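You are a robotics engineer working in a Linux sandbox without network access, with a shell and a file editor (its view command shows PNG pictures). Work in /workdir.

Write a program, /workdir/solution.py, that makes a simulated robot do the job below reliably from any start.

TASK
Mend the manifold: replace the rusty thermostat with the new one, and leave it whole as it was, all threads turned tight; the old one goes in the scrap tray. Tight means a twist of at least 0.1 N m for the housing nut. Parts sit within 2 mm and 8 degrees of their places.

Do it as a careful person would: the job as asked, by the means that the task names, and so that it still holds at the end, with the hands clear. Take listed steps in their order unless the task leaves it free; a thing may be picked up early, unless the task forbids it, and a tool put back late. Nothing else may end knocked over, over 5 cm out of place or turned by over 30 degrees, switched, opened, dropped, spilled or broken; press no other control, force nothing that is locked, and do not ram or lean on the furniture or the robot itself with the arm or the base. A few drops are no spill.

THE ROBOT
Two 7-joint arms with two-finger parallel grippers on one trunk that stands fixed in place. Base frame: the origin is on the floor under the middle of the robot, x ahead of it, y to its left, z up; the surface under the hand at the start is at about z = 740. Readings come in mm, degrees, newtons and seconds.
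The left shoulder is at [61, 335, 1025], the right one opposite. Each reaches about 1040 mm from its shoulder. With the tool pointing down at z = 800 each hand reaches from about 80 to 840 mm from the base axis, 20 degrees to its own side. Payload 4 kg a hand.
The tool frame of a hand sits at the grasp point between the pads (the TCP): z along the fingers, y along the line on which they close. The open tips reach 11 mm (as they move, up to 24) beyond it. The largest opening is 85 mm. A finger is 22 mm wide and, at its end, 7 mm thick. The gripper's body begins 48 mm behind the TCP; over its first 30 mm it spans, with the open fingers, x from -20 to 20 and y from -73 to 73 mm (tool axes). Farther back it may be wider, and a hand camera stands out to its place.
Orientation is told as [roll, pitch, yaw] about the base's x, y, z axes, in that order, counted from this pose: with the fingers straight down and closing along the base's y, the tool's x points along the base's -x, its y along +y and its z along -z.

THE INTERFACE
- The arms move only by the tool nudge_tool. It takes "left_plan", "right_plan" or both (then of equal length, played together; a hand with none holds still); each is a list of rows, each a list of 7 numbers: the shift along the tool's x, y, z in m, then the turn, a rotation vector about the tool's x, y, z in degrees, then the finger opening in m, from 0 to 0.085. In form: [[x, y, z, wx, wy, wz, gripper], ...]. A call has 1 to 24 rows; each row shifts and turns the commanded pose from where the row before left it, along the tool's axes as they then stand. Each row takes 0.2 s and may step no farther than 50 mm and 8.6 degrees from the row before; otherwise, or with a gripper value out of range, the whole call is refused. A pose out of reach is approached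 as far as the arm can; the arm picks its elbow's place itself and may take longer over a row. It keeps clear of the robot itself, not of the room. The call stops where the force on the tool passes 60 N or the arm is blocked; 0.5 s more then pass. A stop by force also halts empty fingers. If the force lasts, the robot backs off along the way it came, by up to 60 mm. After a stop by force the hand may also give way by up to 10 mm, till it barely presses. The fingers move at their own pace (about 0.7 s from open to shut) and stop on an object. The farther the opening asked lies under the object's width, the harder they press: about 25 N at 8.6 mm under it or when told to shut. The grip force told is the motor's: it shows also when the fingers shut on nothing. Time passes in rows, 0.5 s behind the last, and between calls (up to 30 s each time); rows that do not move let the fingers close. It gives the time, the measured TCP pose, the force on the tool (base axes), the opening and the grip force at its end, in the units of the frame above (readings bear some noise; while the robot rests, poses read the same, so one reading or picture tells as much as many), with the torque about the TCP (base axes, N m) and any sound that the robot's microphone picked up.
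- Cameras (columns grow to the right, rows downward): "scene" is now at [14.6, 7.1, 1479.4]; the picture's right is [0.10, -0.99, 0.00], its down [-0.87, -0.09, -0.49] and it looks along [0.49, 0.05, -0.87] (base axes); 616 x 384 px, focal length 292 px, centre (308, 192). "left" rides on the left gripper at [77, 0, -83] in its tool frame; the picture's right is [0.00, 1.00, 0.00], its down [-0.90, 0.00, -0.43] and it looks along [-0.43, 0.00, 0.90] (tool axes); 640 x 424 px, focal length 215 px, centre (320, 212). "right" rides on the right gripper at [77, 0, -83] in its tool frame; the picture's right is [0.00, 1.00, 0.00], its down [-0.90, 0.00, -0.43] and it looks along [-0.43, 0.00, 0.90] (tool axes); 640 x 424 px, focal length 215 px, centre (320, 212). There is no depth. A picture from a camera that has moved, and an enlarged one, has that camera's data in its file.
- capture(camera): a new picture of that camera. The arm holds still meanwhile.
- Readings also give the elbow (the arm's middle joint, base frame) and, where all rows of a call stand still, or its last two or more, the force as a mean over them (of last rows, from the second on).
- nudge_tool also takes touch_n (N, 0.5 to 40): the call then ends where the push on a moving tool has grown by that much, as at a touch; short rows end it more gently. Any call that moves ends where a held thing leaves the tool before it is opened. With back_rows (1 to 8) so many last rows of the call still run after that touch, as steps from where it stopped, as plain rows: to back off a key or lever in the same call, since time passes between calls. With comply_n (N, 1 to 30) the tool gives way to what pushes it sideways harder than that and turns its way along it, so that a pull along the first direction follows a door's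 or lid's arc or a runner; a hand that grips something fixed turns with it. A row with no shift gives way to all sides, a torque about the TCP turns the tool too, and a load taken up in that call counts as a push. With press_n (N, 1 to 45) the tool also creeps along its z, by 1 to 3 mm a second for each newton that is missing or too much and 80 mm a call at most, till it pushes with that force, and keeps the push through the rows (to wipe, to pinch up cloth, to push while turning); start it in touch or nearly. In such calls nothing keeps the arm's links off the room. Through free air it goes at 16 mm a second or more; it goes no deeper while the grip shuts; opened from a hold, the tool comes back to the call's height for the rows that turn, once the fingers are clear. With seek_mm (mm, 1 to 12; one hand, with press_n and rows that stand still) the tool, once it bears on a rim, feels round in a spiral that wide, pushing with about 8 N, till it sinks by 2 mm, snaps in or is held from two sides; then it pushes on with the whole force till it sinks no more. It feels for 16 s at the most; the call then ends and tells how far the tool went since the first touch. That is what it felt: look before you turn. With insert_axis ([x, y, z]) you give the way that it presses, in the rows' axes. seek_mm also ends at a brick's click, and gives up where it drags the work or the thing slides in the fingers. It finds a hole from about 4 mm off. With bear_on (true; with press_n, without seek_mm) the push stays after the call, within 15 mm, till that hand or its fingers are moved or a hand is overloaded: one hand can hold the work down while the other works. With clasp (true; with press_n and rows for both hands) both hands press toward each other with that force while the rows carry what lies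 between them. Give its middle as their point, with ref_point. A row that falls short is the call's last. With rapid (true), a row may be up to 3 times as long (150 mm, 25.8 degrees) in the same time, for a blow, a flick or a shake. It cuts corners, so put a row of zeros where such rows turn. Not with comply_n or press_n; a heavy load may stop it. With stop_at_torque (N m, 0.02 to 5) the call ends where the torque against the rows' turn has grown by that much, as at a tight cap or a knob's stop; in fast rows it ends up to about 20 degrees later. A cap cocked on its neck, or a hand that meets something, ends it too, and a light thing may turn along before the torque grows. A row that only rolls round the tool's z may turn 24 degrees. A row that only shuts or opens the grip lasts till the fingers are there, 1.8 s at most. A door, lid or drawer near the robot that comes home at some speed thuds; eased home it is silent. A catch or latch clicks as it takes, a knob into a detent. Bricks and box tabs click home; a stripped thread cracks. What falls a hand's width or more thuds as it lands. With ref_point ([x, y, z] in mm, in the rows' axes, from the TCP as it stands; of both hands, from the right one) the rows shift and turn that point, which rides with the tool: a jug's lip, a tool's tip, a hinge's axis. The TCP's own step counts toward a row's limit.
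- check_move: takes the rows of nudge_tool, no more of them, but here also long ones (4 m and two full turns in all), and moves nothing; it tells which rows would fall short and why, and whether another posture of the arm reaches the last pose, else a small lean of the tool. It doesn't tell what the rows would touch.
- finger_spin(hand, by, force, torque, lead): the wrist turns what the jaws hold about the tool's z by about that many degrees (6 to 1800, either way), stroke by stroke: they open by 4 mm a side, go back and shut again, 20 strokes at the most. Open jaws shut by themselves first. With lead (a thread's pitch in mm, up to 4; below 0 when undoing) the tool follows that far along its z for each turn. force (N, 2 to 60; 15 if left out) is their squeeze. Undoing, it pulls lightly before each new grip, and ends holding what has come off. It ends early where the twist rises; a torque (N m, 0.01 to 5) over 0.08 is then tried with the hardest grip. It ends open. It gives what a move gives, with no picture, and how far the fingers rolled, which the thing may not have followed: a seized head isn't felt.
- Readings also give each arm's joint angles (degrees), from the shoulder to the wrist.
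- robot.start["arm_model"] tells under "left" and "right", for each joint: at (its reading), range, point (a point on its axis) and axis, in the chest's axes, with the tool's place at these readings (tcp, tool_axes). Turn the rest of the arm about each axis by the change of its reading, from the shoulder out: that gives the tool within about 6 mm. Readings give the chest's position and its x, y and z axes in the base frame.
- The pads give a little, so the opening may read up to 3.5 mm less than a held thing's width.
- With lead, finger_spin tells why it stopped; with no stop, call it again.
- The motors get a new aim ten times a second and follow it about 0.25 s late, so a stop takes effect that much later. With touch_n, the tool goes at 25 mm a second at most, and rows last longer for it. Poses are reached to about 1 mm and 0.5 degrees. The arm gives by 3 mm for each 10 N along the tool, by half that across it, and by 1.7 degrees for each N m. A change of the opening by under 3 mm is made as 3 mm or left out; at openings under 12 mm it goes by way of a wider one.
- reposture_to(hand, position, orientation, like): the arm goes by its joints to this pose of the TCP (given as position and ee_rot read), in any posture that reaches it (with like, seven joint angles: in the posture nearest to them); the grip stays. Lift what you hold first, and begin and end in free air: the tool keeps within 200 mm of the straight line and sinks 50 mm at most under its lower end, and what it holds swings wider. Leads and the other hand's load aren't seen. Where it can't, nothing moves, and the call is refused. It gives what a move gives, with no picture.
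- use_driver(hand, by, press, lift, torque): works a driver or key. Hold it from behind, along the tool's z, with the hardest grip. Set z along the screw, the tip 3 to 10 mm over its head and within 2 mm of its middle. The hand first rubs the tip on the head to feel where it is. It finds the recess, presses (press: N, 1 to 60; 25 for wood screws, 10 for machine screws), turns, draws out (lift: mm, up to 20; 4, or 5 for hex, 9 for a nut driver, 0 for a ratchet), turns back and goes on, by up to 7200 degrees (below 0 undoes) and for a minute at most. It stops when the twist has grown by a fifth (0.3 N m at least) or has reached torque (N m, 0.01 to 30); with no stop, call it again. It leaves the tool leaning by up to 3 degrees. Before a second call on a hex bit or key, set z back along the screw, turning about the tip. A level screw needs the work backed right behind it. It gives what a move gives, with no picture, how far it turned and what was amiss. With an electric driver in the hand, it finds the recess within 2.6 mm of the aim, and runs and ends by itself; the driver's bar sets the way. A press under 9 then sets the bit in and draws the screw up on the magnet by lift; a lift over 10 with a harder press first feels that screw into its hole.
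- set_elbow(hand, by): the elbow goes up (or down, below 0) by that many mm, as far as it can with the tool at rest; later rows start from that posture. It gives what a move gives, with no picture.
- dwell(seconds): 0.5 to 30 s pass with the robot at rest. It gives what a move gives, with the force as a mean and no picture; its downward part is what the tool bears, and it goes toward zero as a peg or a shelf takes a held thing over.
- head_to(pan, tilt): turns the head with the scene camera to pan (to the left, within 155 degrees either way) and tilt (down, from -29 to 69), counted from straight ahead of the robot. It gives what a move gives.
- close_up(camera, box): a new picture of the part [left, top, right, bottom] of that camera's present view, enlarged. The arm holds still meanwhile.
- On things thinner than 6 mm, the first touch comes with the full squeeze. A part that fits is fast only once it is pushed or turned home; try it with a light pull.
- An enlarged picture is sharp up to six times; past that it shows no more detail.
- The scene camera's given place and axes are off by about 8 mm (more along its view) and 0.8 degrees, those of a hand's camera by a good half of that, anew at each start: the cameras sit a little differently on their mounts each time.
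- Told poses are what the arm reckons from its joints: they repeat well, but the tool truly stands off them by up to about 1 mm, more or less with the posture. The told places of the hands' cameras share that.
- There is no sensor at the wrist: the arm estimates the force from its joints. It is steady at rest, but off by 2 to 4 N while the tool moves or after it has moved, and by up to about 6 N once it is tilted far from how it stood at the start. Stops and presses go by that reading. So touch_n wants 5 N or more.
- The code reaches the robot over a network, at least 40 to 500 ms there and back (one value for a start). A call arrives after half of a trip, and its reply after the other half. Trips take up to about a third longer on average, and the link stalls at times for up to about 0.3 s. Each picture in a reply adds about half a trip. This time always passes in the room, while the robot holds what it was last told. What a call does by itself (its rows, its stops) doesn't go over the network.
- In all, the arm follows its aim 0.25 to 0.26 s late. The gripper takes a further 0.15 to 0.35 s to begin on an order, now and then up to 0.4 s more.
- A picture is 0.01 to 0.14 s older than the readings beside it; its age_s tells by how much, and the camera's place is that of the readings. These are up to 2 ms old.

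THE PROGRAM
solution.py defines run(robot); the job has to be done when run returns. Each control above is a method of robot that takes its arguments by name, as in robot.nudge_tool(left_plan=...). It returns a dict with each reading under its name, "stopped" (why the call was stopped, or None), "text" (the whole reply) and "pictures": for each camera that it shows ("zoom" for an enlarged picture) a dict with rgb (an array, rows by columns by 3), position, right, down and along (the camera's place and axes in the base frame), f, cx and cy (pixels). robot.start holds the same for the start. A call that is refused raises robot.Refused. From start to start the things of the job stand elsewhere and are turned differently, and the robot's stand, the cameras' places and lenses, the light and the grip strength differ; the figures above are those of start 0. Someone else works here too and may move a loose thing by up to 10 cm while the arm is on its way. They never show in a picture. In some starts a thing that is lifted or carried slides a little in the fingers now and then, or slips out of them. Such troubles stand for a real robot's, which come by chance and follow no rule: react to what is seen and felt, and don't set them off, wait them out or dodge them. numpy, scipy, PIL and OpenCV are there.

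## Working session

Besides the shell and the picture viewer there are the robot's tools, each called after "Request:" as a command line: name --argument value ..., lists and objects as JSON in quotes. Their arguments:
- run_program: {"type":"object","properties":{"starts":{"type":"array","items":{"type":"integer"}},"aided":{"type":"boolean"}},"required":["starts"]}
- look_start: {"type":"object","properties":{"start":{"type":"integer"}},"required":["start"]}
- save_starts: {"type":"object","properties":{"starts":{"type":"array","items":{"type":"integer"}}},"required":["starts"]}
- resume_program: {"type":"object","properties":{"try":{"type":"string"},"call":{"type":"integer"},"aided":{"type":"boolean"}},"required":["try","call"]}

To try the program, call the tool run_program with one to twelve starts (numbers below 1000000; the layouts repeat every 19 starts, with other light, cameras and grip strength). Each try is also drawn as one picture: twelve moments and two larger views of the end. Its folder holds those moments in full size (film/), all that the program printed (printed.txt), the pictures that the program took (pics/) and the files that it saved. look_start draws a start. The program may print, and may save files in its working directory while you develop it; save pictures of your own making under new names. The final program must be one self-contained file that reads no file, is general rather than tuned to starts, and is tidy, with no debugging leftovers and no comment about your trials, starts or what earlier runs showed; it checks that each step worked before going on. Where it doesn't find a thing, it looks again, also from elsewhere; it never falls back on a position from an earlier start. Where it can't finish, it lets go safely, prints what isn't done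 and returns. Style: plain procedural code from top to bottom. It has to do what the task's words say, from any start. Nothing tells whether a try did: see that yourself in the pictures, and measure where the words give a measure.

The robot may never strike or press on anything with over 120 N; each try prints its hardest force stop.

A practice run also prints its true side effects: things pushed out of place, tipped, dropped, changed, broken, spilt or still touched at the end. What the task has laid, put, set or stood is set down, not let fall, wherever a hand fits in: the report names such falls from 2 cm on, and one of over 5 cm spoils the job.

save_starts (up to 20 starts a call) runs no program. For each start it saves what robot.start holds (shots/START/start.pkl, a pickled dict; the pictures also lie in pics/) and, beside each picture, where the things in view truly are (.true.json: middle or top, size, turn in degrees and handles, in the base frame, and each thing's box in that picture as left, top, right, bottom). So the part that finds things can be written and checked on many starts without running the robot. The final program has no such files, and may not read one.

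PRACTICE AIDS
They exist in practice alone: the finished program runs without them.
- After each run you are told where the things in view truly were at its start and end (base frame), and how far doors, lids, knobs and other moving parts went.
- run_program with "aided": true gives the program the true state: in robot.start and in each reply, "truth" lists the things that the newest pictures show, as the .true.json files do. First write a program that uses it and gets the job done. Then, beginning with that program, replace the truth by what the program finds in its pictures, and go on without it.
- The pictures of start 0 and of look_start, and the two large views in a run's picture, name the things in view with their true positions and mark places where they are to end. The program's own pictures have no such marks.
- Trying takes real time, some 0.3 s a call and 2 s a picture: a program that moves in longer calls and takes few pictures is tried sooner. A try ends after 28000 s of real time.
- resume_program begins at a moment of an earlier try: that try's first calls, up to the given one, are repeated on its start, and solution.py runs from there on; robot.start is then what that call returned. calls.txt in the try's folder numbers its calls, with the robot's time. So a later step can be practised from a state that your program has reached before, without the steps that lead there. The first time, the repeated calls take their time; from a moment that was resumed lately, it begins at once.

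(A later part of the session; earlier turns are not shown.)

```bash
cd /workdir; cut -c1-260 runs/019_start1/log.txt
```

```text
   0.0 l STEP get the left hand's bearings  | w 85.1 g 0.1 J [-21, 22, -66, 80, 20, 91, 137]
  17.4 l first score 0.67 at [603.12  10.21 808.28] tilt 0.1 yaw 98.3 | w 85.1 g 0.0 J [22, 53, -35, 41, 27, 92, -10]
  31.1 l calibrated [-4.88  2.22 -3.64 -0.01  0.14  0.11] [0.66 0.72 0.69 0.68] score 0.66 at [604.93  14.15 812.  ] tilt 0.0 yaw 98.2 | off [-0.07  1.15  0.  ] tilt 0 dyaw 0 | w 85.1 g 0.2 J [23, 52, -19, 50, 15, 80, -84]
  31.1 r STEP get the right hand's bearings  | w 85.1 g 0.1 J [-21, 4, -2, 98, 0, 78, 13]
  41.5 r drift [ 0.28 -1.61 -0.3 ] [0.   0.   0.12]  | w 85.1 g 0.0 J [27, 52, -18, 38, 14, 91, -6]
  42.6 r first score 0.63 at [604.32  15.15 811.61] tilt 0.2 yaw 98.5 | w 85.1 g 0.1 J [27, 52, -18, 38, 14, 91, -6]
  56.9 r calibrated [ 2.63  1.12 -0.35 -0.02 -0.26 -0.42] [0.6  0.62 0.59 0.61] score 0.59 at [604.06  13.62 812.  ] tilt 0.0 yaw 98.6 | off [-0.94  0.62  0.  ] tilt 0 dyaw 1 | w 85.1 g 0.1 J [21, 56, -34, 45, 28, 84, 67]
  56.9 r STEP take off the first nut  | w 85.1 g 0.1 J [21, 56, -34, 45, 28, 84, 67]
  62.8 r seat score 0.62 at [603.66  13.46 812.  ] tilt 0.0 yaw 98.6 | w 85.1 g 0.0 J [21, 45, -21, 65, 15, 73, 5]
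  69.4 r nut on stud score 0.84 at [610.59 -33.1  821.43] tilt 0.0 yaw 68.7 | off [-0.41 -0.1  -0.07] tilt 0 dyaw 1 | w 85.1 g 0.0 J [27, 49, -3, 53, 2, 78, -66]
 189.7 r pull 0.2  | w 12.9 g 27.0 J [15, 56, -32, 59, 28, 72, 85]
 195.0 r pull 0.4  | w 12.9 g 27.2 J [26, 52, -4, 59, 4, 68, 98]
 200.8 r pull 0.4  | w 12.9 g 26.8 J [39, 54, 25, 60, -21, 70, 112]
 206.4 r pull 0.2  | w 12.9 g 27.1 J [50, 60, 56, 60, -47, 79, 125]
 212.4 r pull 0.3  | w 12.9 g 27.4 J [51, 61, 58, 61, -48, 80, 126]
 218.6 r pull 0.1  | w 12.9 g 27.1 J [51, 61, 59, 61, -49, 80, 127]
 224.4 r pull 3.5  | w 12.9 g 27.0 J [51, 62, 60, 60, -51, 82, 128]
 225.8 r spot [ 606. -141.] 50.95 35.0 120.04  | w 12.9 g 26.3 J [51, 60, 60, 59, -50, 83, 127]
 228.4 r NOTE thud stopped in row 9 (right hand): the held thing left the tool; the commanded pose is now the measured one []  | w 0.0 g 20.3 J [46, 59, 60, 76, -51, 73, 143]
 228.4 r TROUBLE the first nut slipped out of the fingers  | w 0.0 g 20.3 J [46, 59, 60, 76, -51, 73, 143]
 236.6 r locate first nut [ 606.09 -142.21  808.1 ] score 0.30 at [ 619.08 -148.64  799.54] tilt 3.3 yaw 175.9 | off [15.38 -2.52 60.03] tilt 0 dyaw -14 | w 7.9 g 0.1 J [51, 64, 87, 69, -64, 96, 9]
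 240.7 r locate first nut [ 606.09 -142.21  808.1 ] score 0.73 at [ 604.71 -144.58  746.68] tilt 3.4 yaw 10.2 | off [0.9  1.69 7.17] tilt 0 dyaw 0 | w 7.9 g 0.1 J [36, 45, 35, 68, -25, 74, 58]
 245.7 r last look score 0.91 at [ 604.25 -145.64  740.34] tilt 0.0 yaw 70.2 | off [0.25 0.36 0.84] tilt 0 dyaw 0 | w 24.1 g 0.0 J [35, 53, 31, 71, -24, 65, 67]
 250.0 r grasp False [0.35 0.34 1.06]  | w 12.9 g 26.4 J [33, 54, 27, 78, -28, 54, 71]
 251.8 r spot [ 606. -141.] 50.95 35.0 120.04  | w 12.9 g 26.5 J [34, 52, 30, 77, -28, 58, 71]
 253.8 r load [-0.67  0.19  2.99] 2.86 [-0.    0.    0.16] score 0.75 at [ 606.7  -141.32  759.25] tilt 0.0 yaw 70.1 | off [-0.3  -0.32 -1.25] tilt 0 dyaw 0 | w 12.9 g 27.1 J [34, 53, 29, 77, -28, 57, 71]
 259.0 r lowered [-0.2   0.08 -1.55]  | w 12.9 g 27.1 J [34, 55, 28, 77, -28, 55, 71]
 264.7 r locate first nut [ 605.8  -140.92  743.95] score 0.86 at [ 606.5  -139.62  741.12] tilt 0.0 yaw 70.9 | off [0.5  0.38 1.62] tilt 0 dyaw 1 | w 24.4 g 0.0 J [47, 54, 65, 69, -47, 84, 12]
 264.7 r STEP take off the second nut  | w 24.4 g 0.0 J [47, 54, 65, 69, -47, 84, 12]
 268.4 r seat score 0.66 at [604.28  13.69 812.  ] tilt 0.0 yaw 98.5 | w 24.4 g 0.1 J [62, 55, 66, 65, -49, 86, -5]
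 274.4 r nut on stud score 0.81 at [597.34  59.77 822.06] tilt 0.0 yaw 128.4 | off [-0.66 -0.23  0.56] tilt 0 dyaw 0 | w 24.4 g 0.1 J [51, 61, 55, 39, -46, 93, 34]
 396.6 r pull 0.3  | w 12.9 g 26.4 J [48, 61, 38, 47, -33, 80, 107]
 402.5 r pull 0.3  | w 12.9 g 26.9 J [50, 62, 42, 47, -36, 81, 108]
 408.3 r pull 0.2  | w 12.9 g 27.3 J [51, 63, 48, 47, -42, 83, 110]
 414.3 r pull 0.3  | w 12.9 g 26.4 J [52, 64, 49, 47, -43, 83, 111]
 420.1 r pull 0.3  | w 12.9 g 26.2 J [52, 64, 51, 46, -44, 84, 112]
 425.8 r pull 0.3  | w 12.9 g 26.7 J [52, 64, 53, 46, -46, 85, 112]
 431.6 r pull 3.5  | w 12.9 g 26.9 J [52, 64, 53, 46, -46, 85, 112]
 433.0 r spot [468.  90.] 61.19 35.0 125.0  | w 12.9 g 27.2 J [52, 64, 55, 45, -47, 87, 112]
 436.9 r load [ 0.39 -1.22  0.24] 0.43 [-0.   -0.1  -1.66] score 0.75 at [467.67  89.98 761.57] tilt 0.0 yaw -50.0 | off [-0.33 -0.02  0.07] tilt 0 dyaw 1 | w 12.9 g 26.6 J [71, 61, 54, 75, -50, 68, 115]
 441.7 r lowered [-0.73 -0.12 -0.33]  | w 12.9 g 26.8 J [71, 63, 53, 76, -51, 66, 114]
 448.1 r locate second nut [467.24  89.92 745.16] score 0.87 at [467.35  90.04 740.42] tilt 0.0 yaw 128.7 | off [0.35 0.04 0.92] tilt 0 dyaw 2 | w 24.4 g 0.0 J [76, 61, 79, 67, -59, 93, 3]
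 448.1 r STEP take off the housing  | w 24.4 g 0.0 J [76, 61, 79, 67, -59, 93, 3]
 451.1 r seat score 0.71 at [604.35  13.51 812.  ] tilt 0.0 yaw 98.4 | w 24.4 g 0.1 J [64, 62, 80, 64, -60, 94, -5]
 454.7 r last look score 0.70 at [604.66  13.46 812.16] tilt 0.0 yaw 98.5 | off [-0.34  0.46  0.16] tilt 0 dyaw 1 | w 55.1 g 0.0 J [54, 65, 76, 49, -62, 96, 2]
 459.5 r grasp False [-0.06  0.24  0.24]  | w 32.7 g 26.7 J [55, 67, 74, 54, -63, 91, 4]
 461.3 r spot [ 474. -123.] 93.75 68.75 131.0  | w 32.7 g 26.9 J [54, 65, 75, 50, -62, 95, 2]
 465.1 r load [-0.93  0.03 -0.48] -0.87 [0.1  0.   0.01] score 0.72 at [ 473.45 -123.11  761.44] tilt 0.0 yaw 98.5 | off [-0.55 -0.11 -0.56] tilt 0 dyaw 1 | w 32.7 g 26.6 J [69, 61, 78, 103, -63, 74, 35]
 470.0 r lowered [ 0.65  0.39 -0.26]  | w 32.7 g 27.0 J [68, 62, 76, 103, -65, 72, 36]
 475.0 r locate housing [ 474.65 -122.56  769.74] score 0.72 at [ 474.24 -122.77  740.5 ] tilt 0.0 yaw 98.5 | off [ 0.24 -0.77  0.5 ] tilt 0 dyaw 0 | w 55.4 g 0.0 J [71, 58, 93, 96, -58, 90, 0]
 475.0 r STEP put the rusty thermostat in the scrap tray  | w 55.4 g 0.0 J [71, 58, 93, 96, -58, 90, 0]
 478.8 r seat score 0.74 at [604.29  13.49 812.  ] tilt 0.0 yaw 98.6 | w 55.4 g 0.1 J [64, 65, 84, 60, -66, 98, -23]
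 482.1 r tray [ 543.55 -304.24  750.  ]  | w 55.4 g 0.0 J [53, 49, 97, 92, -48, 94, 10]
 486.9 r locate rusty thermostat [604.29  13.49 812.  ] score 0.65 at [604.04  13.37 808.73] tilt 0.0 yaw 98.4 | off [-0.96  0.37 -0.27] tilt 0 dyaw 0 | w 55.4 g 0.1 J [54, 66, 81, 48, -66, 100, -22]
 492.4 r last look score 0.83 at [604.14  13.19 808.94] tilt 0.0 yaw 98.6 | off [-0.86  0.19 -0.06] tilt 0 dyaw 1 | w 28.4 g 0.1 J [56, 72, 87, 52, -74, 99, -84]
 496.7 r grasp False [ 0.36  0.71 -0.44]  | w 11.9 g 26.3 J [57, 74, 85, 56, -74, 94, -83]
 503.3 r load [-0.01 -0.17 -0.01] -0.34 [-0.1   0.2   0.03] score 0.55 at [ 543.56 -303.82  793.75] tilt 0.0 yaw 90.1 | off [-0.44  0.18 -0.25] tilt 0 dyaw 0 | w 11.9 g 26.8 J [45, 70, 88, 98, -70, 85, -38]
 508.3 r lowered [ 0.61 -0.58 -0.05]  | w 11.9 g 27.0 J [45, 71, 86, 99, -72, 83, -38]
 512.7 r tray [ 543.52 -305.67  750.  ]  | w 28.1 g 0.0 J [55, 49, 94, 89, -49, 94, -14]
 515.5 r locate rusty thermostat [ 544.16 -304.82  771.95] score 0.76 at [ 543.86 -304.81  771.49] tilt 0.0 yaw 89.8 | off [-0.14  0.19 -0.51] tilt 0 dyaw -0 | w 28.1 g 0.0 J [45, 54, 85, 91, -54, 85, 0]
 515.5 l STEP fit the new thermostat  | w 85.1 g 0.0 J [-37, 5, -19, 97, 2, 78, 6]
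 524.9 r repostured [ 380.  -440.1 1069.9] None  | w 28.1 g 0.1 J [-13, 4, 6, 98, 0, 78, 2]
 528.5 l locate new thermostat [572.75 289.48 770.  ] score 0.80 at [574.74 296.54 776.38] tilt 0.0 yaw 17.6 | off [-0.26  1.54 -0.62] tilt 0 dyaw -0 | w 85.1 g 0.1 J [-10, 36, -24, 82, 15, 65, -11]
 528.5 l sits [-29.55 283.05 -32.62] 80.99  | w 85.1 g 0.1 J [-10, 36, -24, 82, 15, 65, -11]
 533.5 l last look score 0.82 at [574.98 296.33 777.12] tilt 0.0 yaw 17.8 | off [-0.02  1.33  0.12] tilt 0 dyaw -0 | w 28.1 g 0.0 J [-7, 40, -17, 87, 13, 54, -32]
 538.0 l grasp False [ 0.92 -0.23  0.58]  | w 11.9 g 26.5 J [-6, 44, -15, 90, 14, 48, -33]
 543.7 l seat score 0.72 at [604.83  14.07 812.  ] tilt 0.0 yaw 98.0 | w 11.9 g 27.0 J [13, 45, -32, 68, 23, 73, -3]
 547.6 l load [-1.09  0.37 -0.72] 0.02 [-0.1   0.   -0.36] score 0.56 at [604.91  14.99 834.84] tilt 0.0 yaw -81.3 | off [0.91 0.99 0.84] tilt 0 dyaw -0 | w 11.9 g 26.9 J [16, 58, -38, 56, 33, 76, 34]
 553.1 l lowered [-0.   -0.28  0.64]  | w 11.9 g 26.6 J [16, 59, -38, 58, 33, 72, 34]
 557.6 l locate new thermostat [604.87  13.8  809.64] score 0.79 at [604.5   14.06 808.94] tilt 0.0 yaw 97.7 | off [ 0.5   1.06 -0.06] tilt 0 dyaw -0 | w 28.1 g 0.1 J [25, 50, -12, 51, 9, 79, 12]
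 557.6 l sits [-0.33 -0.02 -0.06] 0.26  | w 28.1 g 0.1 J [25, 50, -12, 51, 9, 79, 12]
 557.6 r STEP put the housing back  | w 28.1 g 0.1 J [-13, 4, 6, 98, 0, 78, 2]
 566.7 r locate housing [ 474.24 -122.77  770.5 ] score 0.70 at [ 473.51 -122.07  740.22] tilt 0.0 yaw 98.4 | off [-0.49 -0.07  0.22] tilt 0 dyaw 0 | w 28.1 g 0.1 J [18, 28, -13, 94, 7, 59, -8]
 566.7 r sits [-131.31 -136.14  -71.78] 0.45  | w 28.1 g 0.1 J [18, 28, -13, 94, 7, 59, -8]
 570.4 r last look score 0.72 at [ 473.64 -122.1   740.22] tilt 0.0 yaw 98.5 | off [-0.36 -0.1   0.22] tilt 0 dyaw 1 | w 55.1 g 0.1 J [21, 34, -8, 100, 6, 46, -23]
 574.9 r grasp False [-0.54 -0.2  -0.12]  | w 32.7 g 26.8 J [22, 39, -7, 102, 6, 40, -24]
 580.2 r seat score 0.71 at [603.53  13.49 812.  ] tilt 0.0 yaw 98.6 | w 32.7 g 26.6 J [25, 44, -14, 65, 10, 73, -1]
 583.3 r load [0.53 0.4  0.28] 0.92 [0.1  0.1  0.01] score 0.71 at [603.33  13.26 854.54] tilt 0.0 yaw 98.5 | off [-0.67  0.26  0.54] tilt 0 dyaw 0 | w 32.7 g 26.3 J [30, 53, -7, 48, 5, 80, -26]
 591.0 r lowered [ 0.4  -0.03  0.64]  | w 32.7 g 26.7 J [30, 55, -6, 52, 5, 74, -26]
 595.5 r locate housing [603.92  13.51 842.64] score 0.70 at [603.84  13.67 812.31] tilt 0.0 yaw 98.6 | off [-0.16  0.67  0.31] tilt 0 dyaw 1 | w 55.4 g 0.0 J [25, 54, -20, 46, 16, 82, -5]
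 595.5 r sits [0.32 0.18 0.31] 0.04  | w 55.4 g 0.0 J [25, 54, -20, 46, 16, 82, -5]
 595.5 r STEP put the first nut back  | w 55.4 g 0.0 J [25, 54, -20, 46, 16, 82, -5]
 598.5 r seat score 0.66 at [603.28  13.64 812.  ] tilt 0.0 yaw 98.4 | w 55.4 g 0.1 J [21, 45, -22, 65, 16, 73, -2]
 604.8 r nut on stud score 0.32 at [613.47 -34.06 818.44] tilt 0.0 yaw 95.1 | off [  7.47 105.94  78.94] tilt 0 dyaw 25 | w 55.4 g 0.1 J [27, 49, -4, 53, 3, 78, -66]
 609.0 r locate first nut [ 606.5  -139.62  746.62] score 0.86 at [ 605.81 -139.57  740.81] tilt 0.0 yaw 11.0 | off [-0.19  0.43  1.31] tilt 0 dyaw 1 | w 55.4 g 0.0 J [10, 43, -18, 67, 13, 71, -7]
 613.3 r last look score 0.89 at [ 605.62 -139.45  739.95] tilt 0.0 yaw 70.5 | off [-0.38  0.55  0.45] tilt 0 dyaw 0 | w 24.4 g 0.1 J [12, 50, -14, 75, 13, 57, -17]
 617.6 r grasp False [-0.52 -0.25  0.05]  | w 0.0 g 21.8 J [12, 54, -13, 76, 13, 51, -18]
 619.6 r TROUBLE the jaws missed the first nut  | w 24.1 g 0.0 J [12, 50, -14, 75, 12, 56, -17]
 625.0 r seat score 0.67 at [603.23  13.6  812.  ] tilt 0.0 yaw 98.5 | w 24.1 g 0.1 J [21, 45, -22, 65, 16, 73, -3]
 631.3 r nut on stud score 0.33 at [613.44 -33.83 817.84] tilt 0.0 yaw 95.6 | off [ -7.56 177.17  78.34] tilt 0 dyaw 15 | w 24.1 g 0.0 J [27, 49, -4, 53, 3, 78, -66]
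 635.5 r locate first nut [ 605.81 -139.57  746.31] score 0.10 at [ 622.52 -143.04  831.33] tilt 73.9 yaw 117.6 | off [-1.06 63.35 87.85] tilt 0 dyaw -23 | w 24.1 g 0.1 J [10, 43, -19, 67, 13, 72, -7]
 639.9 r locate first nut [ 605.81 -139.57  746.31] score 0.11 at [ 594.31 -118.75  817.34] tilt 90.6 yaw 72.7 | off [-31.96  93.82  72.28] tilt 0 dyaw -8 | w 24.1 g 0.0 J [-8, 60, -72, 65, 56, 88, 39]
 644.8 r locate first nut [467.33  88.11 748.  ] score 0.85 at [465.26  90.56 739.97] tilt 0.0 yaw 6.2 | off [-1.74  0.56  0.47] tilt 0 dyaw -1 | w 24.1 g 0.1 J [-1, 50, -67, 47, 47, 102, 10]
 646.2 r locate first nut [ 621.75 -208.05  748.  ] score 0.81 at [ 620.51 -210.2   740.31] tilt 0.0 yaw 80.2 | off [-0.49  0.8   0.81] tilt 0 dyaw -1 | w 24.1 g 0.1 J [-1, 50, -67, 47, 47, 102, 10]
 647.8 r locate first nut [535.05  53.68 748.  ] score 0.74 at [574.51  14.32 883.19] tilt 111.4 yaw -11.1 | off [108.23 -80.75 136.18] tilt 0 dyaw -18 | w 24.1 g 0.0 J [-1, 50, -67, 47, 47, 102, 10]
 650.2 r locate first nut [ 746.62 -120.38  748.  ] score 0.58 at [ 736.81 -114.33  809.75] tilt 103.1 yaw 105.7 | off [110.45  96.87  63.5 ] tilt 0 dyaw 25 | w 24.1 g 0.0 J [-1, 50, -67, 47, 47, 102, 10]
 650.2 r lookout [ 605.81 -139.57  746.31] 0 [array([465.26,  90.56, 745.47]), array([ 620.51, -210.2 ,  745.81]), array([575.23,   9.25, 881.18]), None]  | w 24.1 g 0.0 J [-1, 50, -67, 47, 47, 102, 10]
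 656.1 r locate first nut [465.26  90.56 745.47] score 0.88 at [466.37  90.84 740.87] tilt 0.0 yaw 127.2 | off [-0.63  0.84  1.37] tilt 0 dyaw 0 | w 24.1 g 0.1 J [21, 58, -66, 64, 50, 86, -7]
 660.2 r last look score 0.93 at [466.21  90.46 740.19] tilt 0.0 yaw 127.3 | off [-0.79  0.46  0.69] tilt 0 dyaw 0 | w 24.1 g 0.1 J [18, 71, -73, 72, 66, 80, 42]
 665.2 r grasp False [-0.21 -0.36  0.01]  | w 12.9 g 26.4 J [18, 74, -70, 74, 68, 76, 42]
 671.2 r load [-0.64 -0.44  1.65] 1.74 [ 0.1   0.3  -2.81] score 0.68 at [610.8  -34.4  851.94] tilt 0.0 yaw 131.2 | off [-0.2  -0.4  -1.56] tilt 0 dyaw 3 | w 12.9 g 27.3 J [5, 69, -76, 56, 65, 91, 70]
 671.2 r stud 0.58 [0.07 0.   0.  ]  | w 12.9 g 27.3 J [5, 69, -76, 56, 65, 91, 70]
 676.8 r lowered [ 0.28  0.15 -1.26]  | w 12.9 g 26.9 J [5, 70, -74, 58, 65, 88, 66]
 679.1 r tug 0.0  | w 12.9 g 27.1 J [14, 57, -36, 58, 30, 73, 21]
 685.1 r seat score 0.63 at [603.28  13.57 812.  ] tilt 0.0 yaw 98.5 | w 20.5 g 0.1 J [15, 47, -34, 65, 25, 75, 0]
 692.0 r nut on stud score 0.82 at [610.76 -33.09 829.44] tilt 0.0 yaw 125.3 | off [-0.24 -0.09 -0.06] tilt 0 dyaw -1 | w 20.5 g 0.1 J [22, 50, -16, 52, 12, 79, -71]
 855.0 r down 822.06  | w 13.9 g 27.2 J [41, 55, 30, 60, -25, 71, 85]
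 861.7 r seat score 0.63 at [603.56  13.62 812.  ] tilt 0.0 yaw 98.3 | w 19.1 g 0.1 J [56, 48, 49, 67, -35, 78, 8]
 863.6 r drift [-0.46 -0.41 -1.1 ] [-0.23  0.17 -0.02]  | w 19.1 g 0.1 J [46, 54, 48, 54, -37, 85, -1]
 867.7 r nut on stud score 0.86 at [610.9  -33.07 822.53] tilt 0.0 yaw 49.9 | off [-0.1  -0.07  1.03] tilt 0 dyaw 1 | w 19.1 g 0.0 J [49, 56, 57, 55, -44, 87, -42]
 867.7 r STEP put the second nut back  | w 19.1 g 0.0 J [49, 56, 57, 55, -44, 87, -42]
 871.6 r seat score 0.66 at [603.89  13.44 812.  ] tilt 0.0 yaw 98.3 | w 19.1 g 0.1 J [57, 49, 49, 66, -36, 80, -2]
 877.7 r nut on stud score 0.33 at [599.95  61.62 818.11] tilt 0.0 yaw 158.4 | off [-11.05  94.62  -3.39] tilt 0 dyaw -11 | w 19.1 g 0.2 J [47, 58, 40, 40, -33, 89, 30]
 881.1 r locate second nut [467.35  90.04 745.92] score 0.15 at [479.08 110.52 846.33] tilt 82.8 yaw 26.5 | off [-129.62  138.58   20.02] tilt 0 dyaw -23 | w 19.1 g 0.1 J [67, 48, 47, 67, -34, 78, 9]
 885.4 r locate second nut [467.35  90.04 745.92] score 0.14 at [446.63 129.76 858.29] tilt 84.8 yaw 169.6 | off [-163.93  157.3    31.79] tilt 0 dyaw 1 | w 19.1 g 0.2 J [41, 43, -9, 65, 6, 72, 53]
 890.7 r locate second nut [541.88  40.88 748.  ] score 0.64 at [550.29  36.2  743.89] tilt 105.0 yaw -164.6 | off [-61.41  74.46 -84.54] tilt 0 dyaw 26 | w 19.1 g 0.0 J [46, 40, 2, 46, -2, 94, 5]
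 893.3 r locate second nut [ 620.79 -206.14  748.  ] score 0.83 at [ 621.68 -211.07  738.49] tilt 0.0 yaw 140.4 | off [ 0.68 -0.07 -1.01] tilt 0 dyaw -1 | w 19.1 g 0.1 J [46, 40, 2, 46, -2, 94, 5]
 894.8 r locate second nut [523.75 264.5  748.  ] score 0.44 at [517.43 238.66 873.69] tilt 112.3 yaw -163.0 | off [-93.63 276.75  44.6 ] tilt 0 dyaw 28 | w 19.1 g 0.1 J [46, 40, 2, 46, -2, 94, 5]
 897.1 r locate second nut [634.33 -80.   748.  ] score 0.61 at [611.14 -32.48 821.59] tilt 0.0 yaw 111.2 | off [0.14 0.52 0.09] tilt 0 dyaw 2 | w 19.1 g 0.0 J [46, 40, 2, 46, -2, 94, 5]
 897.1 r lookout [467.35  90.04 745.92] 0 [array([549.59,  41.46, 742.46]), array([ 621.68, -211.07,  743.99]), None, None]  | w 19.1 g 0.0 J [46, 40, 2, 46, -2, 94, 5]
 901.7 r locate second nut [549.59  41.46 742.46] score 0.62 at [556.9   61.78 821.5 ] tilt 83.2 yaw 174.0 | off [-53.36  89.37  -4.85] tilt 0 dyaw 5 | w 19.1 g 0.1 J [39, 47, 5, 57, -4, 76, 1]
 905.9 r locate second nut [549.59  41.46 742.46] score 0.65 at [552.7   52.51 823.06] tilt 92.8 yaw 97.1 | off [-63.73  84.68  -4.2 ] tilt 0 dyaw -12 | w 19.1 g 0.0 J [19, 55, -50, 56, 39, 83, 48]
 905.9 r spot [465. -78.] 71.28 55 122.0  | w 19.1 g 0.0 J [19, 55, -50, 56, 39, 83, 48]
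 912.7 r last look score 0.22 at [567.26  54.08 826.36] tilt 94.9 yaw 97.0 | off [-49.14  86.16  -1.11] tilt 0 dyaw -12 | w 26.1 g 0.0 J [16, 62, -62, 60, 52, 83, 122]
 912.7 r TROUBLE the second nut is no longer where it was  | w 26.1 g 0.0 J [16, 62, -62, 60, 52, 83, 122]
 919.9 r seat score 0.64 at [603.39  13.91 812.  ] tilt 0.0 yaw 98.5 | w 26.1 g 0.1 J [12, 50, -40, 63, 30, 77, 11]
 926.4 r nut on stud score 0.28 at [597.44  63.3  818.21] tilt 0.0 yaw 13.4 | off [-13.56  96.3   -3.29] tilt 0 dyaw 24 | w 26.1 g 0.1 J [25, 61, -43, 37, 37, 90, 49]
 930.2 r locate second nut [547.27  51.68 822.8 ] score 0.66 at [540.65  43.27 774.05] tilt 102.7 yaw 9.9 | off [-71.11  81.58 -54.16] tilt 0 dyaw 21 | w 26.1 g 0.1 J [24, 53, -37, 54, 29, 81, -2]
 930.2 r spot [465. -78.] 71.14 55 122.0  | w 26.1 g 0.1 J [24, 53, -37, 54, 29, 81, -2]
 935.1 r last look score 0.36 at [535.74  48.13 777.86] tilt 110.2 yaw 12.7 | off [-76.13  86.22 -51.04] tilt 0 dyaw 24 | w 26.1 g 0.1 J [21, 60, -44, 62, 39, 72, 37]
 935.1 r TROUBLE the second nut is no longer where it was  | w 26.1 g 0.1 J [21, 60, -44, 62, 39, 72, 37]
 940.6 r seat score 0.63 at [603.13  13.69 812.  ] tilt 0.0 yaw 98.4 | w 26.1 g 0.0 J [14, 48, -37, 64, 28, 76, 4]
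 947.0 r nut on stud score 0.31 at [599.62  61.66 818.39] tilt 0.0 yaw 157.8 | off [-11.38  94.66  -3.11] tilt 0 dyaw -11 | w 26.1 g 0.1 J [28, 58, -28, 38, 23, 87, -36]
 950.9 r locate second nut [539.89  48.58 772.84] score 0.62 at [539.44  55.24 780.67] tilt 79.4 yaw 24.5 | off [-70.81  82.89 -45.31] tilt 0 dyaw -25 | w 26.1 g 0.1 J [23, 52, -37, 57, 29, 80, -8]
 950.9 r spot [465. -78.] 70.79 55 122.0  | w 26.1 g 0.1 J [23, 52, -37, 57, 29, 80, -8]
 956.4 r last look score 0.30 at [547.15  60.25 788.3 ] tilt 80.9 yaw 20.0 | off [-63.23  87.86 -37.82] tilt 0 dyaw -29 | w 26.1 g 0.0 J [62, 60, 58, 67, -49, 77, -91]
 956.4 r TROUBLE the second nut is no longer where it was  | w 26.1 g 0.0 J [62, 60, 58, 67, -49, 77, -91]
 962.9 r seat score 0.65 at [603.66  13.55 812.  ] tilt 0.0 yaw 98.5 | w 26.1 g 0.1 J [54, 48, 43, 65, -31, 78, -8]
 969.0 r nut on stud score 0.31 at [600.19  61.66 819.54] tilt 0.0 yaw 36.0 | off [-10.81  94.66  -1.96] tilt 0 dyaw -13 | w 26.1 g 0.0 J [46, 58, 34, 39, -28, 88, 28]
 972.5 r locate second nut [540.19  49.89 781.69] score 0.61 at [546.73  56.11 792.65] tilt 83.2 yaw 18.1 | off [-63.47  83.7  -33.7 ] tilt 0 dyaw 29 | w 26.1 g 0.1 J [55, 50, 41, 58, -31, 81, 7]
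 976.8 r locate second nut [540.19  49.89 781.69] score 0.62 at [552.59  59.75 832.14] tilt 89.9 yaw 98.6 | off [-63.85  91.93   5.14] tilt 0 dyaw -10 | w 26.1 g 0.1 J [32, 48, -15, 58, 12, 76, 53]
 981.9 r locate second nut [526.58 268.11 748.  ] score 0.40 at [530.7  232.86 862.16] tilt 139.9 yaw 110.0 | off [-82.89 263.45  30.95] tilt 0 dyaw 1 | w 26.1 g 0.0 J [37, 44, -5, 38, 3, 98, 5]
 984.4 r locate second nut [537.21  43.34 748.  ] score 0.65 at [543.14  51.59 808.76] tilt 94.6 yaw -169.6 | off [-68.71  90.   -18.68] tilt 0 dyaw 21 | w 26.1 g 0.0 J [37, 44, -5, 38, 3, 98, 5]
 986.9 r locate second nut [ 621.41 -206.69  748.  ] score 0.84 at [ 621.31 -210.53  739.83] tilt 0.0 yaw 81.5 | off [0.31 0.47 0.33] tilt 0 dyaw 0 | w 26.1 g 0.0 J [37, 44, -5, 38, 3, 98, 5]
 988.4 r locate second nut [616.2 -61.  748. ] score 0.87 at [610.91 -32.55 822.33] tilt 0.0 yaw 108.9 | off [-0.09  0.45  0.83] tilt 0 dyaw -0 | w 26.1 g 0.1 J [37, 44, -5, 38, 3, 98, 5]
 988.4 r lookout [540.19  49.89 781.69] 0 [None, array([542.29,  57.  , 808.32]), array([ 621.31, -210.53,  745.33]), None]  | w 26.1 g 0.1 J [37, 44, -5, 38, 3, 98, 5]
 991.5 r locate second nut [542.29  57.   808.32] score 0.59 at [552.87  64.98 816.14] tilt 78.3 yaw 6.7 | off [-57.41  92.64  -9.75] tilt 0 dyaw 18 | w 26.1 g 0.1 J [37, 48, -4, 56, 3, 76, 0]
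 995.8 r locate second nut [542.29  57.   808.32] score 0.65 at [540.6   46.26 807.44] tilt 86.1 yaw 103.4 | off [-64.98  80.09 -19.18] tilt 0 dyaw -6 | w 26.1 g 0.1 J [19, 59, -58, 54, 46, 87, 48]
 995.8 r spot [465. -78.] 71.15 55 122.0  | w 26.1 g 0.1 J [19, 59, -58, 54, 46, 87, 48]
1002.3 r last look score 0.16 at [539.5   48.31 807.51] tilt 88.9 yaw 99.9 | off [-66.06  82.14 -19.39] tilt 0 dyaw -9 | w 26.1 g 0.1 J [22, 56, -38, 58, 32, 74, -46]
1002.3 r TROUBLE the second nut is no longer where it was  | w 26.1 g 0.1 J [22, 56, -38, 58, 32, 74, -46]
1007.2 r seat score 0.65 at [603.22  13.75 812.  ] tilt 0.0 yaw 98.4 | w 26.1 g 0.2 J [10, 51, -48, 64, 36, 79, -5]
1013.7 r nut on stud score 0.28 at [597.54  63.69 819.46] tilt 0.0 yaw 79.1 | off [-13.46  96.69  -2.04] tilt 0 dyaw -30 | w 26.1 g 0.1 J [24, 63, -51, 37, 44, 92, 47]
1017.5 r locate second nut [546.02  47.09 807.82] score 0.66 at [547.08  15.66 747.94] tilt 102.2 yaw -141.8 | off [-58.6   49.47 -80.22] tilt 0 dyaw -11 | w 26.1 g 0.0 J [20, 55, -48, 55, 38, 83, -4]
1017.5 r spot [465. -78.] 70.9 55 122.0  | w 26.1 g 0.0 J [20, 55, -48, 55, 38, 83, -4]
1021.4 r NOTE None stopped in row 9 (right hand): the force on the tool passed its limit at 60 N (the readings are from after the stop); the commanded pose is now the measured one []  | w 26.1 g 0.1 J [19, 56, -37, 64, 33, 70, -46]
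1021.4 r TROUBLE the right arm did not get there (stopped in row 9 (right hand): the force on the tool passed its limit at 60 N (the readings are from after the stop); the commanded pose is now the measured one)  | w 26.1 g 0.1 J [19, 56, -37, 64, 33, 70, -46]
1026.5 r seat score 0.62 at [602.98  14.   812.  ] tilt 0.0 yaw 98.4 | w 26.1 g 0.0 J [10, 51, -47, 63, 36, 79, -4]
1028.8 r drift [ 0.6 -0.3 -1.2] [-0.1   0.2  -0.22]  | w 26.1 g 0.0 J [25, 62, -44, 36, 38, 90, 4]
1031.8 r drift [ 1.1 -0.4 -1.4] [-0.11  0.08 -0.12]  | w 26.1 g 0.1 J [24, 63, -51, 36, 44, 92, 47]
1032.9 r nut on stud score 0.28 at [597.72  63.35 818.38] tilt 0.0 yaw 19.5 | off [-13.28  96.35  -3.12] tilt 0 dyaw -30 | w 26.1 g 0.0 J [24, 63, -51, 36, 44, 92, 47]
1035.6 r drift [ 1.2  -0.77  0.1 ] [-0.09  0.2  -0.2 ]  | w 26.1 g 0.0 J [17, 53, -46, 59, 35, 81, -5]
1036.7 r locate second nut [552.4   16.47 746.78] score 0.60 at [550.42  25.25 721.89] tilt 76.8 yaw 104.2 | off [ -65.86   57.4  -103.85] tilt 0 dyaw -5 | w 26.1 g 0.0 J [17, 53, -46, 59, 35, 81, -5]
1040.0 r drift [ 1.3   0.03 -0.7 ] [-0.19  0.12 -0.1 ]  | w 26.1 g 0.1 J [12, 60, -67, 58, 53, 88, 57]
1041.1 r locate second nut [552.4   16.47 746.78] score 0.64 at [547.26  47.89 837.34] tilt 96.0 yaw 50.6 | off [-69.15  80.07   9.76] tilt 0 dyaw 2 | w 26.1 g 0.0 J [12, 60, -67, 58, 53, 88, 57]
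1041.1 r spot [465. -78.] 70.84 55 122.0  | w 26.1 g 0.0 J [12, 60, -67, 58, 53, 88, 57]
1046.6 r last look score 0.15 at [540.38  44.4  836.67] tilt 100.5 yaw 31.8 | off [-75.94  76.42   8.67] tilt 0 dyaw -17 | w 26.1 g 0.0 J [13, 66, -76, 60, 62, 91, 118]
1046.6 r TROUBLE the second nut is no longer where it was  | w 26.1 g 0.0 J [13, 66, -76, 60, 62, 91, 118]
1052.0 r drift [ 1.05 -0.59 -0.2 ] [ 0.    0.22 -0.12]  | w 26.1 g 0.1 J [6, 56, -58, 62, 45, 83, 8]
1053.1 r seat score 0.65 at [602.91  13.86 812.  ] tilt 0.0 yaw 98.6 | w 26.1 g 0.1 J [6, 56, -58, 62, 45, 83, 8]
1055.5 r drift [ 0.78 -0.14 -0.9 ] [-0.18  0.26 -0.15]  | w 26.1 g 0.1 J [24, 63, -51, 36, 44, 92, 2]
1058.5 r drift [ 1.28  0.36 -1.  ] [-0.34  0.25  0.05]  | w 26.1 g 0.1 J [23, 65, -57, 35, 50, 94, 46]
1059.6 r nut on stud score 0.28 at [597.66  63.59 819.36] tilt 0.0 yaw 11.8 | off [-13.34  96.59  -2.14] tilt 0 dyaw 23 | w 26.1 g 0.1 J [23, 65, -57, 35, 50, 94, 46]
1062.4 r drift [ 0.85 -0.37 -0.8 ] [-0.19  0.26 -0.3 ]  | w 26.1 g 0.0 J [19, 56, -53, 56, 42, 84, -6]
1063.5 r locate second nut [541.85  47.07 836.76] score 0.55 at [552.69  55.98 822.02] tilt 102.4 yaw -9.0 | off [-58.99  94.31  -6.16] tilt 0 dyaw 2 | w 26.1 g 0.1 J [19, 56, -53, 56, 42, 85, -6]
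1066.7 r drift [ 1.25 -0.57 -0.8 ] [-0.23  0.33  0.  ]  | w 26.1 g 0.0 J [16, 62, -67, 55, 54, 90, 60]
1067.8 r locate second nut [541.85  47.07 836.76] score 0.65 at [529.78  54.17 850.85] tilt 82.4 yaw -37.4 | off [-75.82  87.93  24.58] tilt 0 dyaw -26 | w 26.1 g 0.1 J [16, 62, -67, 55, 54, 90, 59]
1067.8 r spot [465. -78.] 70.7 55 122.0  | w 26.1 g 0.1 J [16, 62, -67, 55, 54, 90, 59]
1074.2 r last look score 0.04 at [535.57  43.01 852.51] tilt 81.1 yaw -22.1 | off [-70.08  76.94  26.36] tilt 0 dyaw -11 | w 26.1 g 0.1 J [21, 56, -47, 55, 38, 82, -50]
1074.2 r TROUBLE the second nut is no longer where it was  | w 26.1 g 0.1 J [21, 56, -47, 55, 38, 82, -50]
1077.3 r drift [1.28 0.17 0.3 ] [-0.14 -0.02 -0.16]  | w 26.1 g 0.2 J [7, 55, -57, 63, 44, 82, -5]
1078.4 r seat score 0.63 at [603.14  13.54 812.  ] tilt 0.0 yaw 98.6 | w 26.1 g 0.1 J [7, 55, -57, 63, 44, 82, -5]
1080.6 r drift [ 1.26 -0.11 -1.1 ] [-0.12  0.34 -0.17]  | w 26.1 g 0.2 J [23, 64, -54, 36, 46, 93, 2]
1083.7 r drift [ 1.36 -0.41 -1.1 ] [-0.21  0.07 -0.07]  | w 26.1 g 0.2 J [22, 65, -60, 36, 52, 94, 45]
1084.8 r nut on stud score 0.28 at [597.56  63.45 817.79] tilt 0.0 yaw 138.8 | off [-13.44  96.45  -3.71] tilt 0 dyaw 30 | w 26.1 g 0.1 J [22, 65, -60, 36, 52, 94, 45]
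1087.5 r drift [ 1.22 -0.33 -0.5 ] [-0.17  0.11 -0.19]  | w 26.1 g 0.0 J [19, 57, -56, 56, 44, 85, -6]
1088.6 r locate second nut [535.18  54.93 851.58] score 0.50 at [555.71  71.57 867.68] tilt 101.2 yaw -6.3 | off [-56.1  109.91  39.61] tilt 0 dyaw 5 | w 26.1 g 0.1 J [19, 57, -56, 56, 44, 85, -6]
1091.8 r drift [ 1.02 -0.03 -1.  ] [-0.06  0.08  0.01]  | w 26.1 g 0.1 J [16, 62, -69, 56, 55, 90, 60]
1092.9 r locate second nut [535.18  54.93 851.58] score 0.66 at [526.68  44.33 858.34] tilt 80.0 yaw 48.5 | off [-78.96  78.15  32.29] tilt 0 dyaw -1 | w 26.1 g 0.0 J [16, 62, -69, 56, 55, 90, 60]
1092.9 r spot [465. -78.] 70.72 55 122.0  | w 26.1 g 0.0 J [16, 62, -69, 56, 55, 90, 60]
1098.2 r drift [ 1.18 -0.4  -0.79] [ 0.04  0.41 -0.31]  | w 26.1 g 0.0 J [19, 55, -49, 56, 38, 83, -50]
1099.3 r last look score 0.12 at [523.25  33.94 863.2 ] tilt 80.0 yaw 57.4 | off [-82.41  67.87  37.15] tilt 0 dyaw 8 | w 26.1 g 0.1 J [19, 55, -49, 56, 38, 83, -50]
1099.3 r TROUBLE the second nut is no longer where it was  | w 26.1 g 0.1 J [19, 55, -49, 56, 38, 83, -50]
1103.4 r seat score 0.63 at [603.4  13.6 812. ] tilt 0.0 yaw 98.3 | w 26.1 g 0.1 J [7, 55, -59, 63, 45, 83, -4]
1105.6 r drift [ 0.9 -0.  -1.4] [-0.04  0.28 -0.12]  | w 26.1 g 0.1 J [23, 64, -55, 36, 48, 93, 1]
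1108.7 r drift [ 0.8 -0.1 -0.9] [-0.11  0.08 -0.22]  | w 26.1 g 0.0 J [22, 65, -61, 36, 53, 94, 45]
1109.8 r nut on stud score 0.28 at [597.72  63.44 818.8 ] tilt 0.0 yaw 69.7 | off [-13.28  96.44  -2.7 ] tilt 0 dyaw 21 | w 26.1 g 0.1 J [22, 65, -61, 36, 53, 94, 44]
1113.6 r locate second nut [532.04  45.15 859.29] score 0.40 at [550.17  63.06 874.95] tilt 99.3 yaw 80.0 | off [-55.45  96.82  47.06] tilt 0 dyaw -29 | w 26.1 g 0.0 J [17, 57, -57, 58, 45, 85, -7]
1117.8 r locate second nut [532.04  45.15 859.29] score 0.66 at [522.36  57.47 860.32] tilt 79.7 yaw 111.8 | off [-83.28  91.22  34.3 ] tilt 0 dyaw 3 | w 26.1 g 0.1 J [14, 62, -70, 58, 56, 90, 58]
1117.8 r spot [462. -63.] 65.81 55 119.0  | w 26.1 g 0.1 J [14, 62, -70, 58, 56, 90, 58]
1124.3 r last look score 0.05 at [516.47  53.34 863.54] tilt 78.6 yaw 112.9 | off [-89.19  87.07  37.63] tilt 0 dyaw 4 | w 26.1 g 0.1 J [21, 56, -50, 55, 40, 84, -52]
1124.3 r TROUBLE the second nut is no longer where it was  | w 26.1 g 0.1 J [21, 56, -50, 55, 40, 84, -52]
1127.4 r drift [ 1.16 -0.52 -0.1 ] [-0.12  0.34 -0.24]  | w 26.1 g 0.1 J [6, 56, -60, 63, 46, 84, -4]
1128.5 r seat score 0.62 at [603.15  13.71 812.  ] tilt 0.0 yaw 98.6 | w 26.1 g 0.1 J [6, 56, -60, 63, 46, 84, -4]
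1130.9 r drift [ 1.2  -0.58 -0.7 ] [-0.12  0.34 -0.02]  | w 26.1 g 0.1 J [23, 64, -55, 36, 47, 93, 2]
1134.0 r drift [ 0.8  -0.58 -1.  ] [-0.31  0.05 -0.12]  | w 26.1 g 0.0 J [22, 65, -60, 36, 52, 94, 45]
1135.1 r nut on stud score 0.29 at [597.61  63.42 818.27] tilt 0.0 yaw 12.5 | off [-13.39  96.42  -3.23] tilt 0 dyaw 24 | w 26.1 g 0.1 J [22, 65, -60, 36, 52, 94, 45]
1137.8 r drift [ 1.28 -0.62 -0.2 ] [-0.25  0.16  0.04]  | w 26.1 g 0.2 J [19, 57, -57, 57, 45, 85, -6]
1138.9 r locate second nut [527.72  58.22 861.3 ] score 0.24 at [532.15  70.54 855.24] tilt 103.7 yaw 89.2 | off [-73.59 104.48  26.94] tilt 0 dyaw -20 | w 26.1 g 0.0 J [19, 57, -57, 57, 45, 86, -6]
1142.0 r drift [ 1.28 -0.22 -0.6 ] [-0.28  0.04  0.04]  | w 26.1 g 0.1 J [16, 62, -70, 57, 57, 91, 59]
1143.0 r locate second nut [527.72  58.22 861.3 ] score 0.67 at [520.27  59.24 863.15] tilt 78.8 yaw 105.7 | off [-85.4   93.05  37.22] tilt 0 dyaw -3 | w 26.1 g 0.2 J [16, 62, -70, 57, 56, 91, 59]
1143.0 r spot [462. -63.] 65.65 55 119.0  | w 26.1 g 0.2 J [16, 62, -70, 57, 56, 91, 59]
1147.7 r last look score 0.10 at [517.07  68.96 869.82] tilt 75.9 yaw 107.6 | off [-88.67 102.8   44.16] tilt 0 dyaw -1 | w 26.1 g 0.1 J [45, 48, 13, 56, -10, 78, -26]
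1147.7 r TROUBLE the second nut is no longer where it was  | w 26.1 g 0.1 J [45, 48, 13, 56, -10, 78, -26]
1151.6 r drift [0.  0.6 1.3] [-0.28  0.35 -0.26]  | w 26.1 g 0.0 J [10, 4, 32, 98, -2, 79, -2]
```

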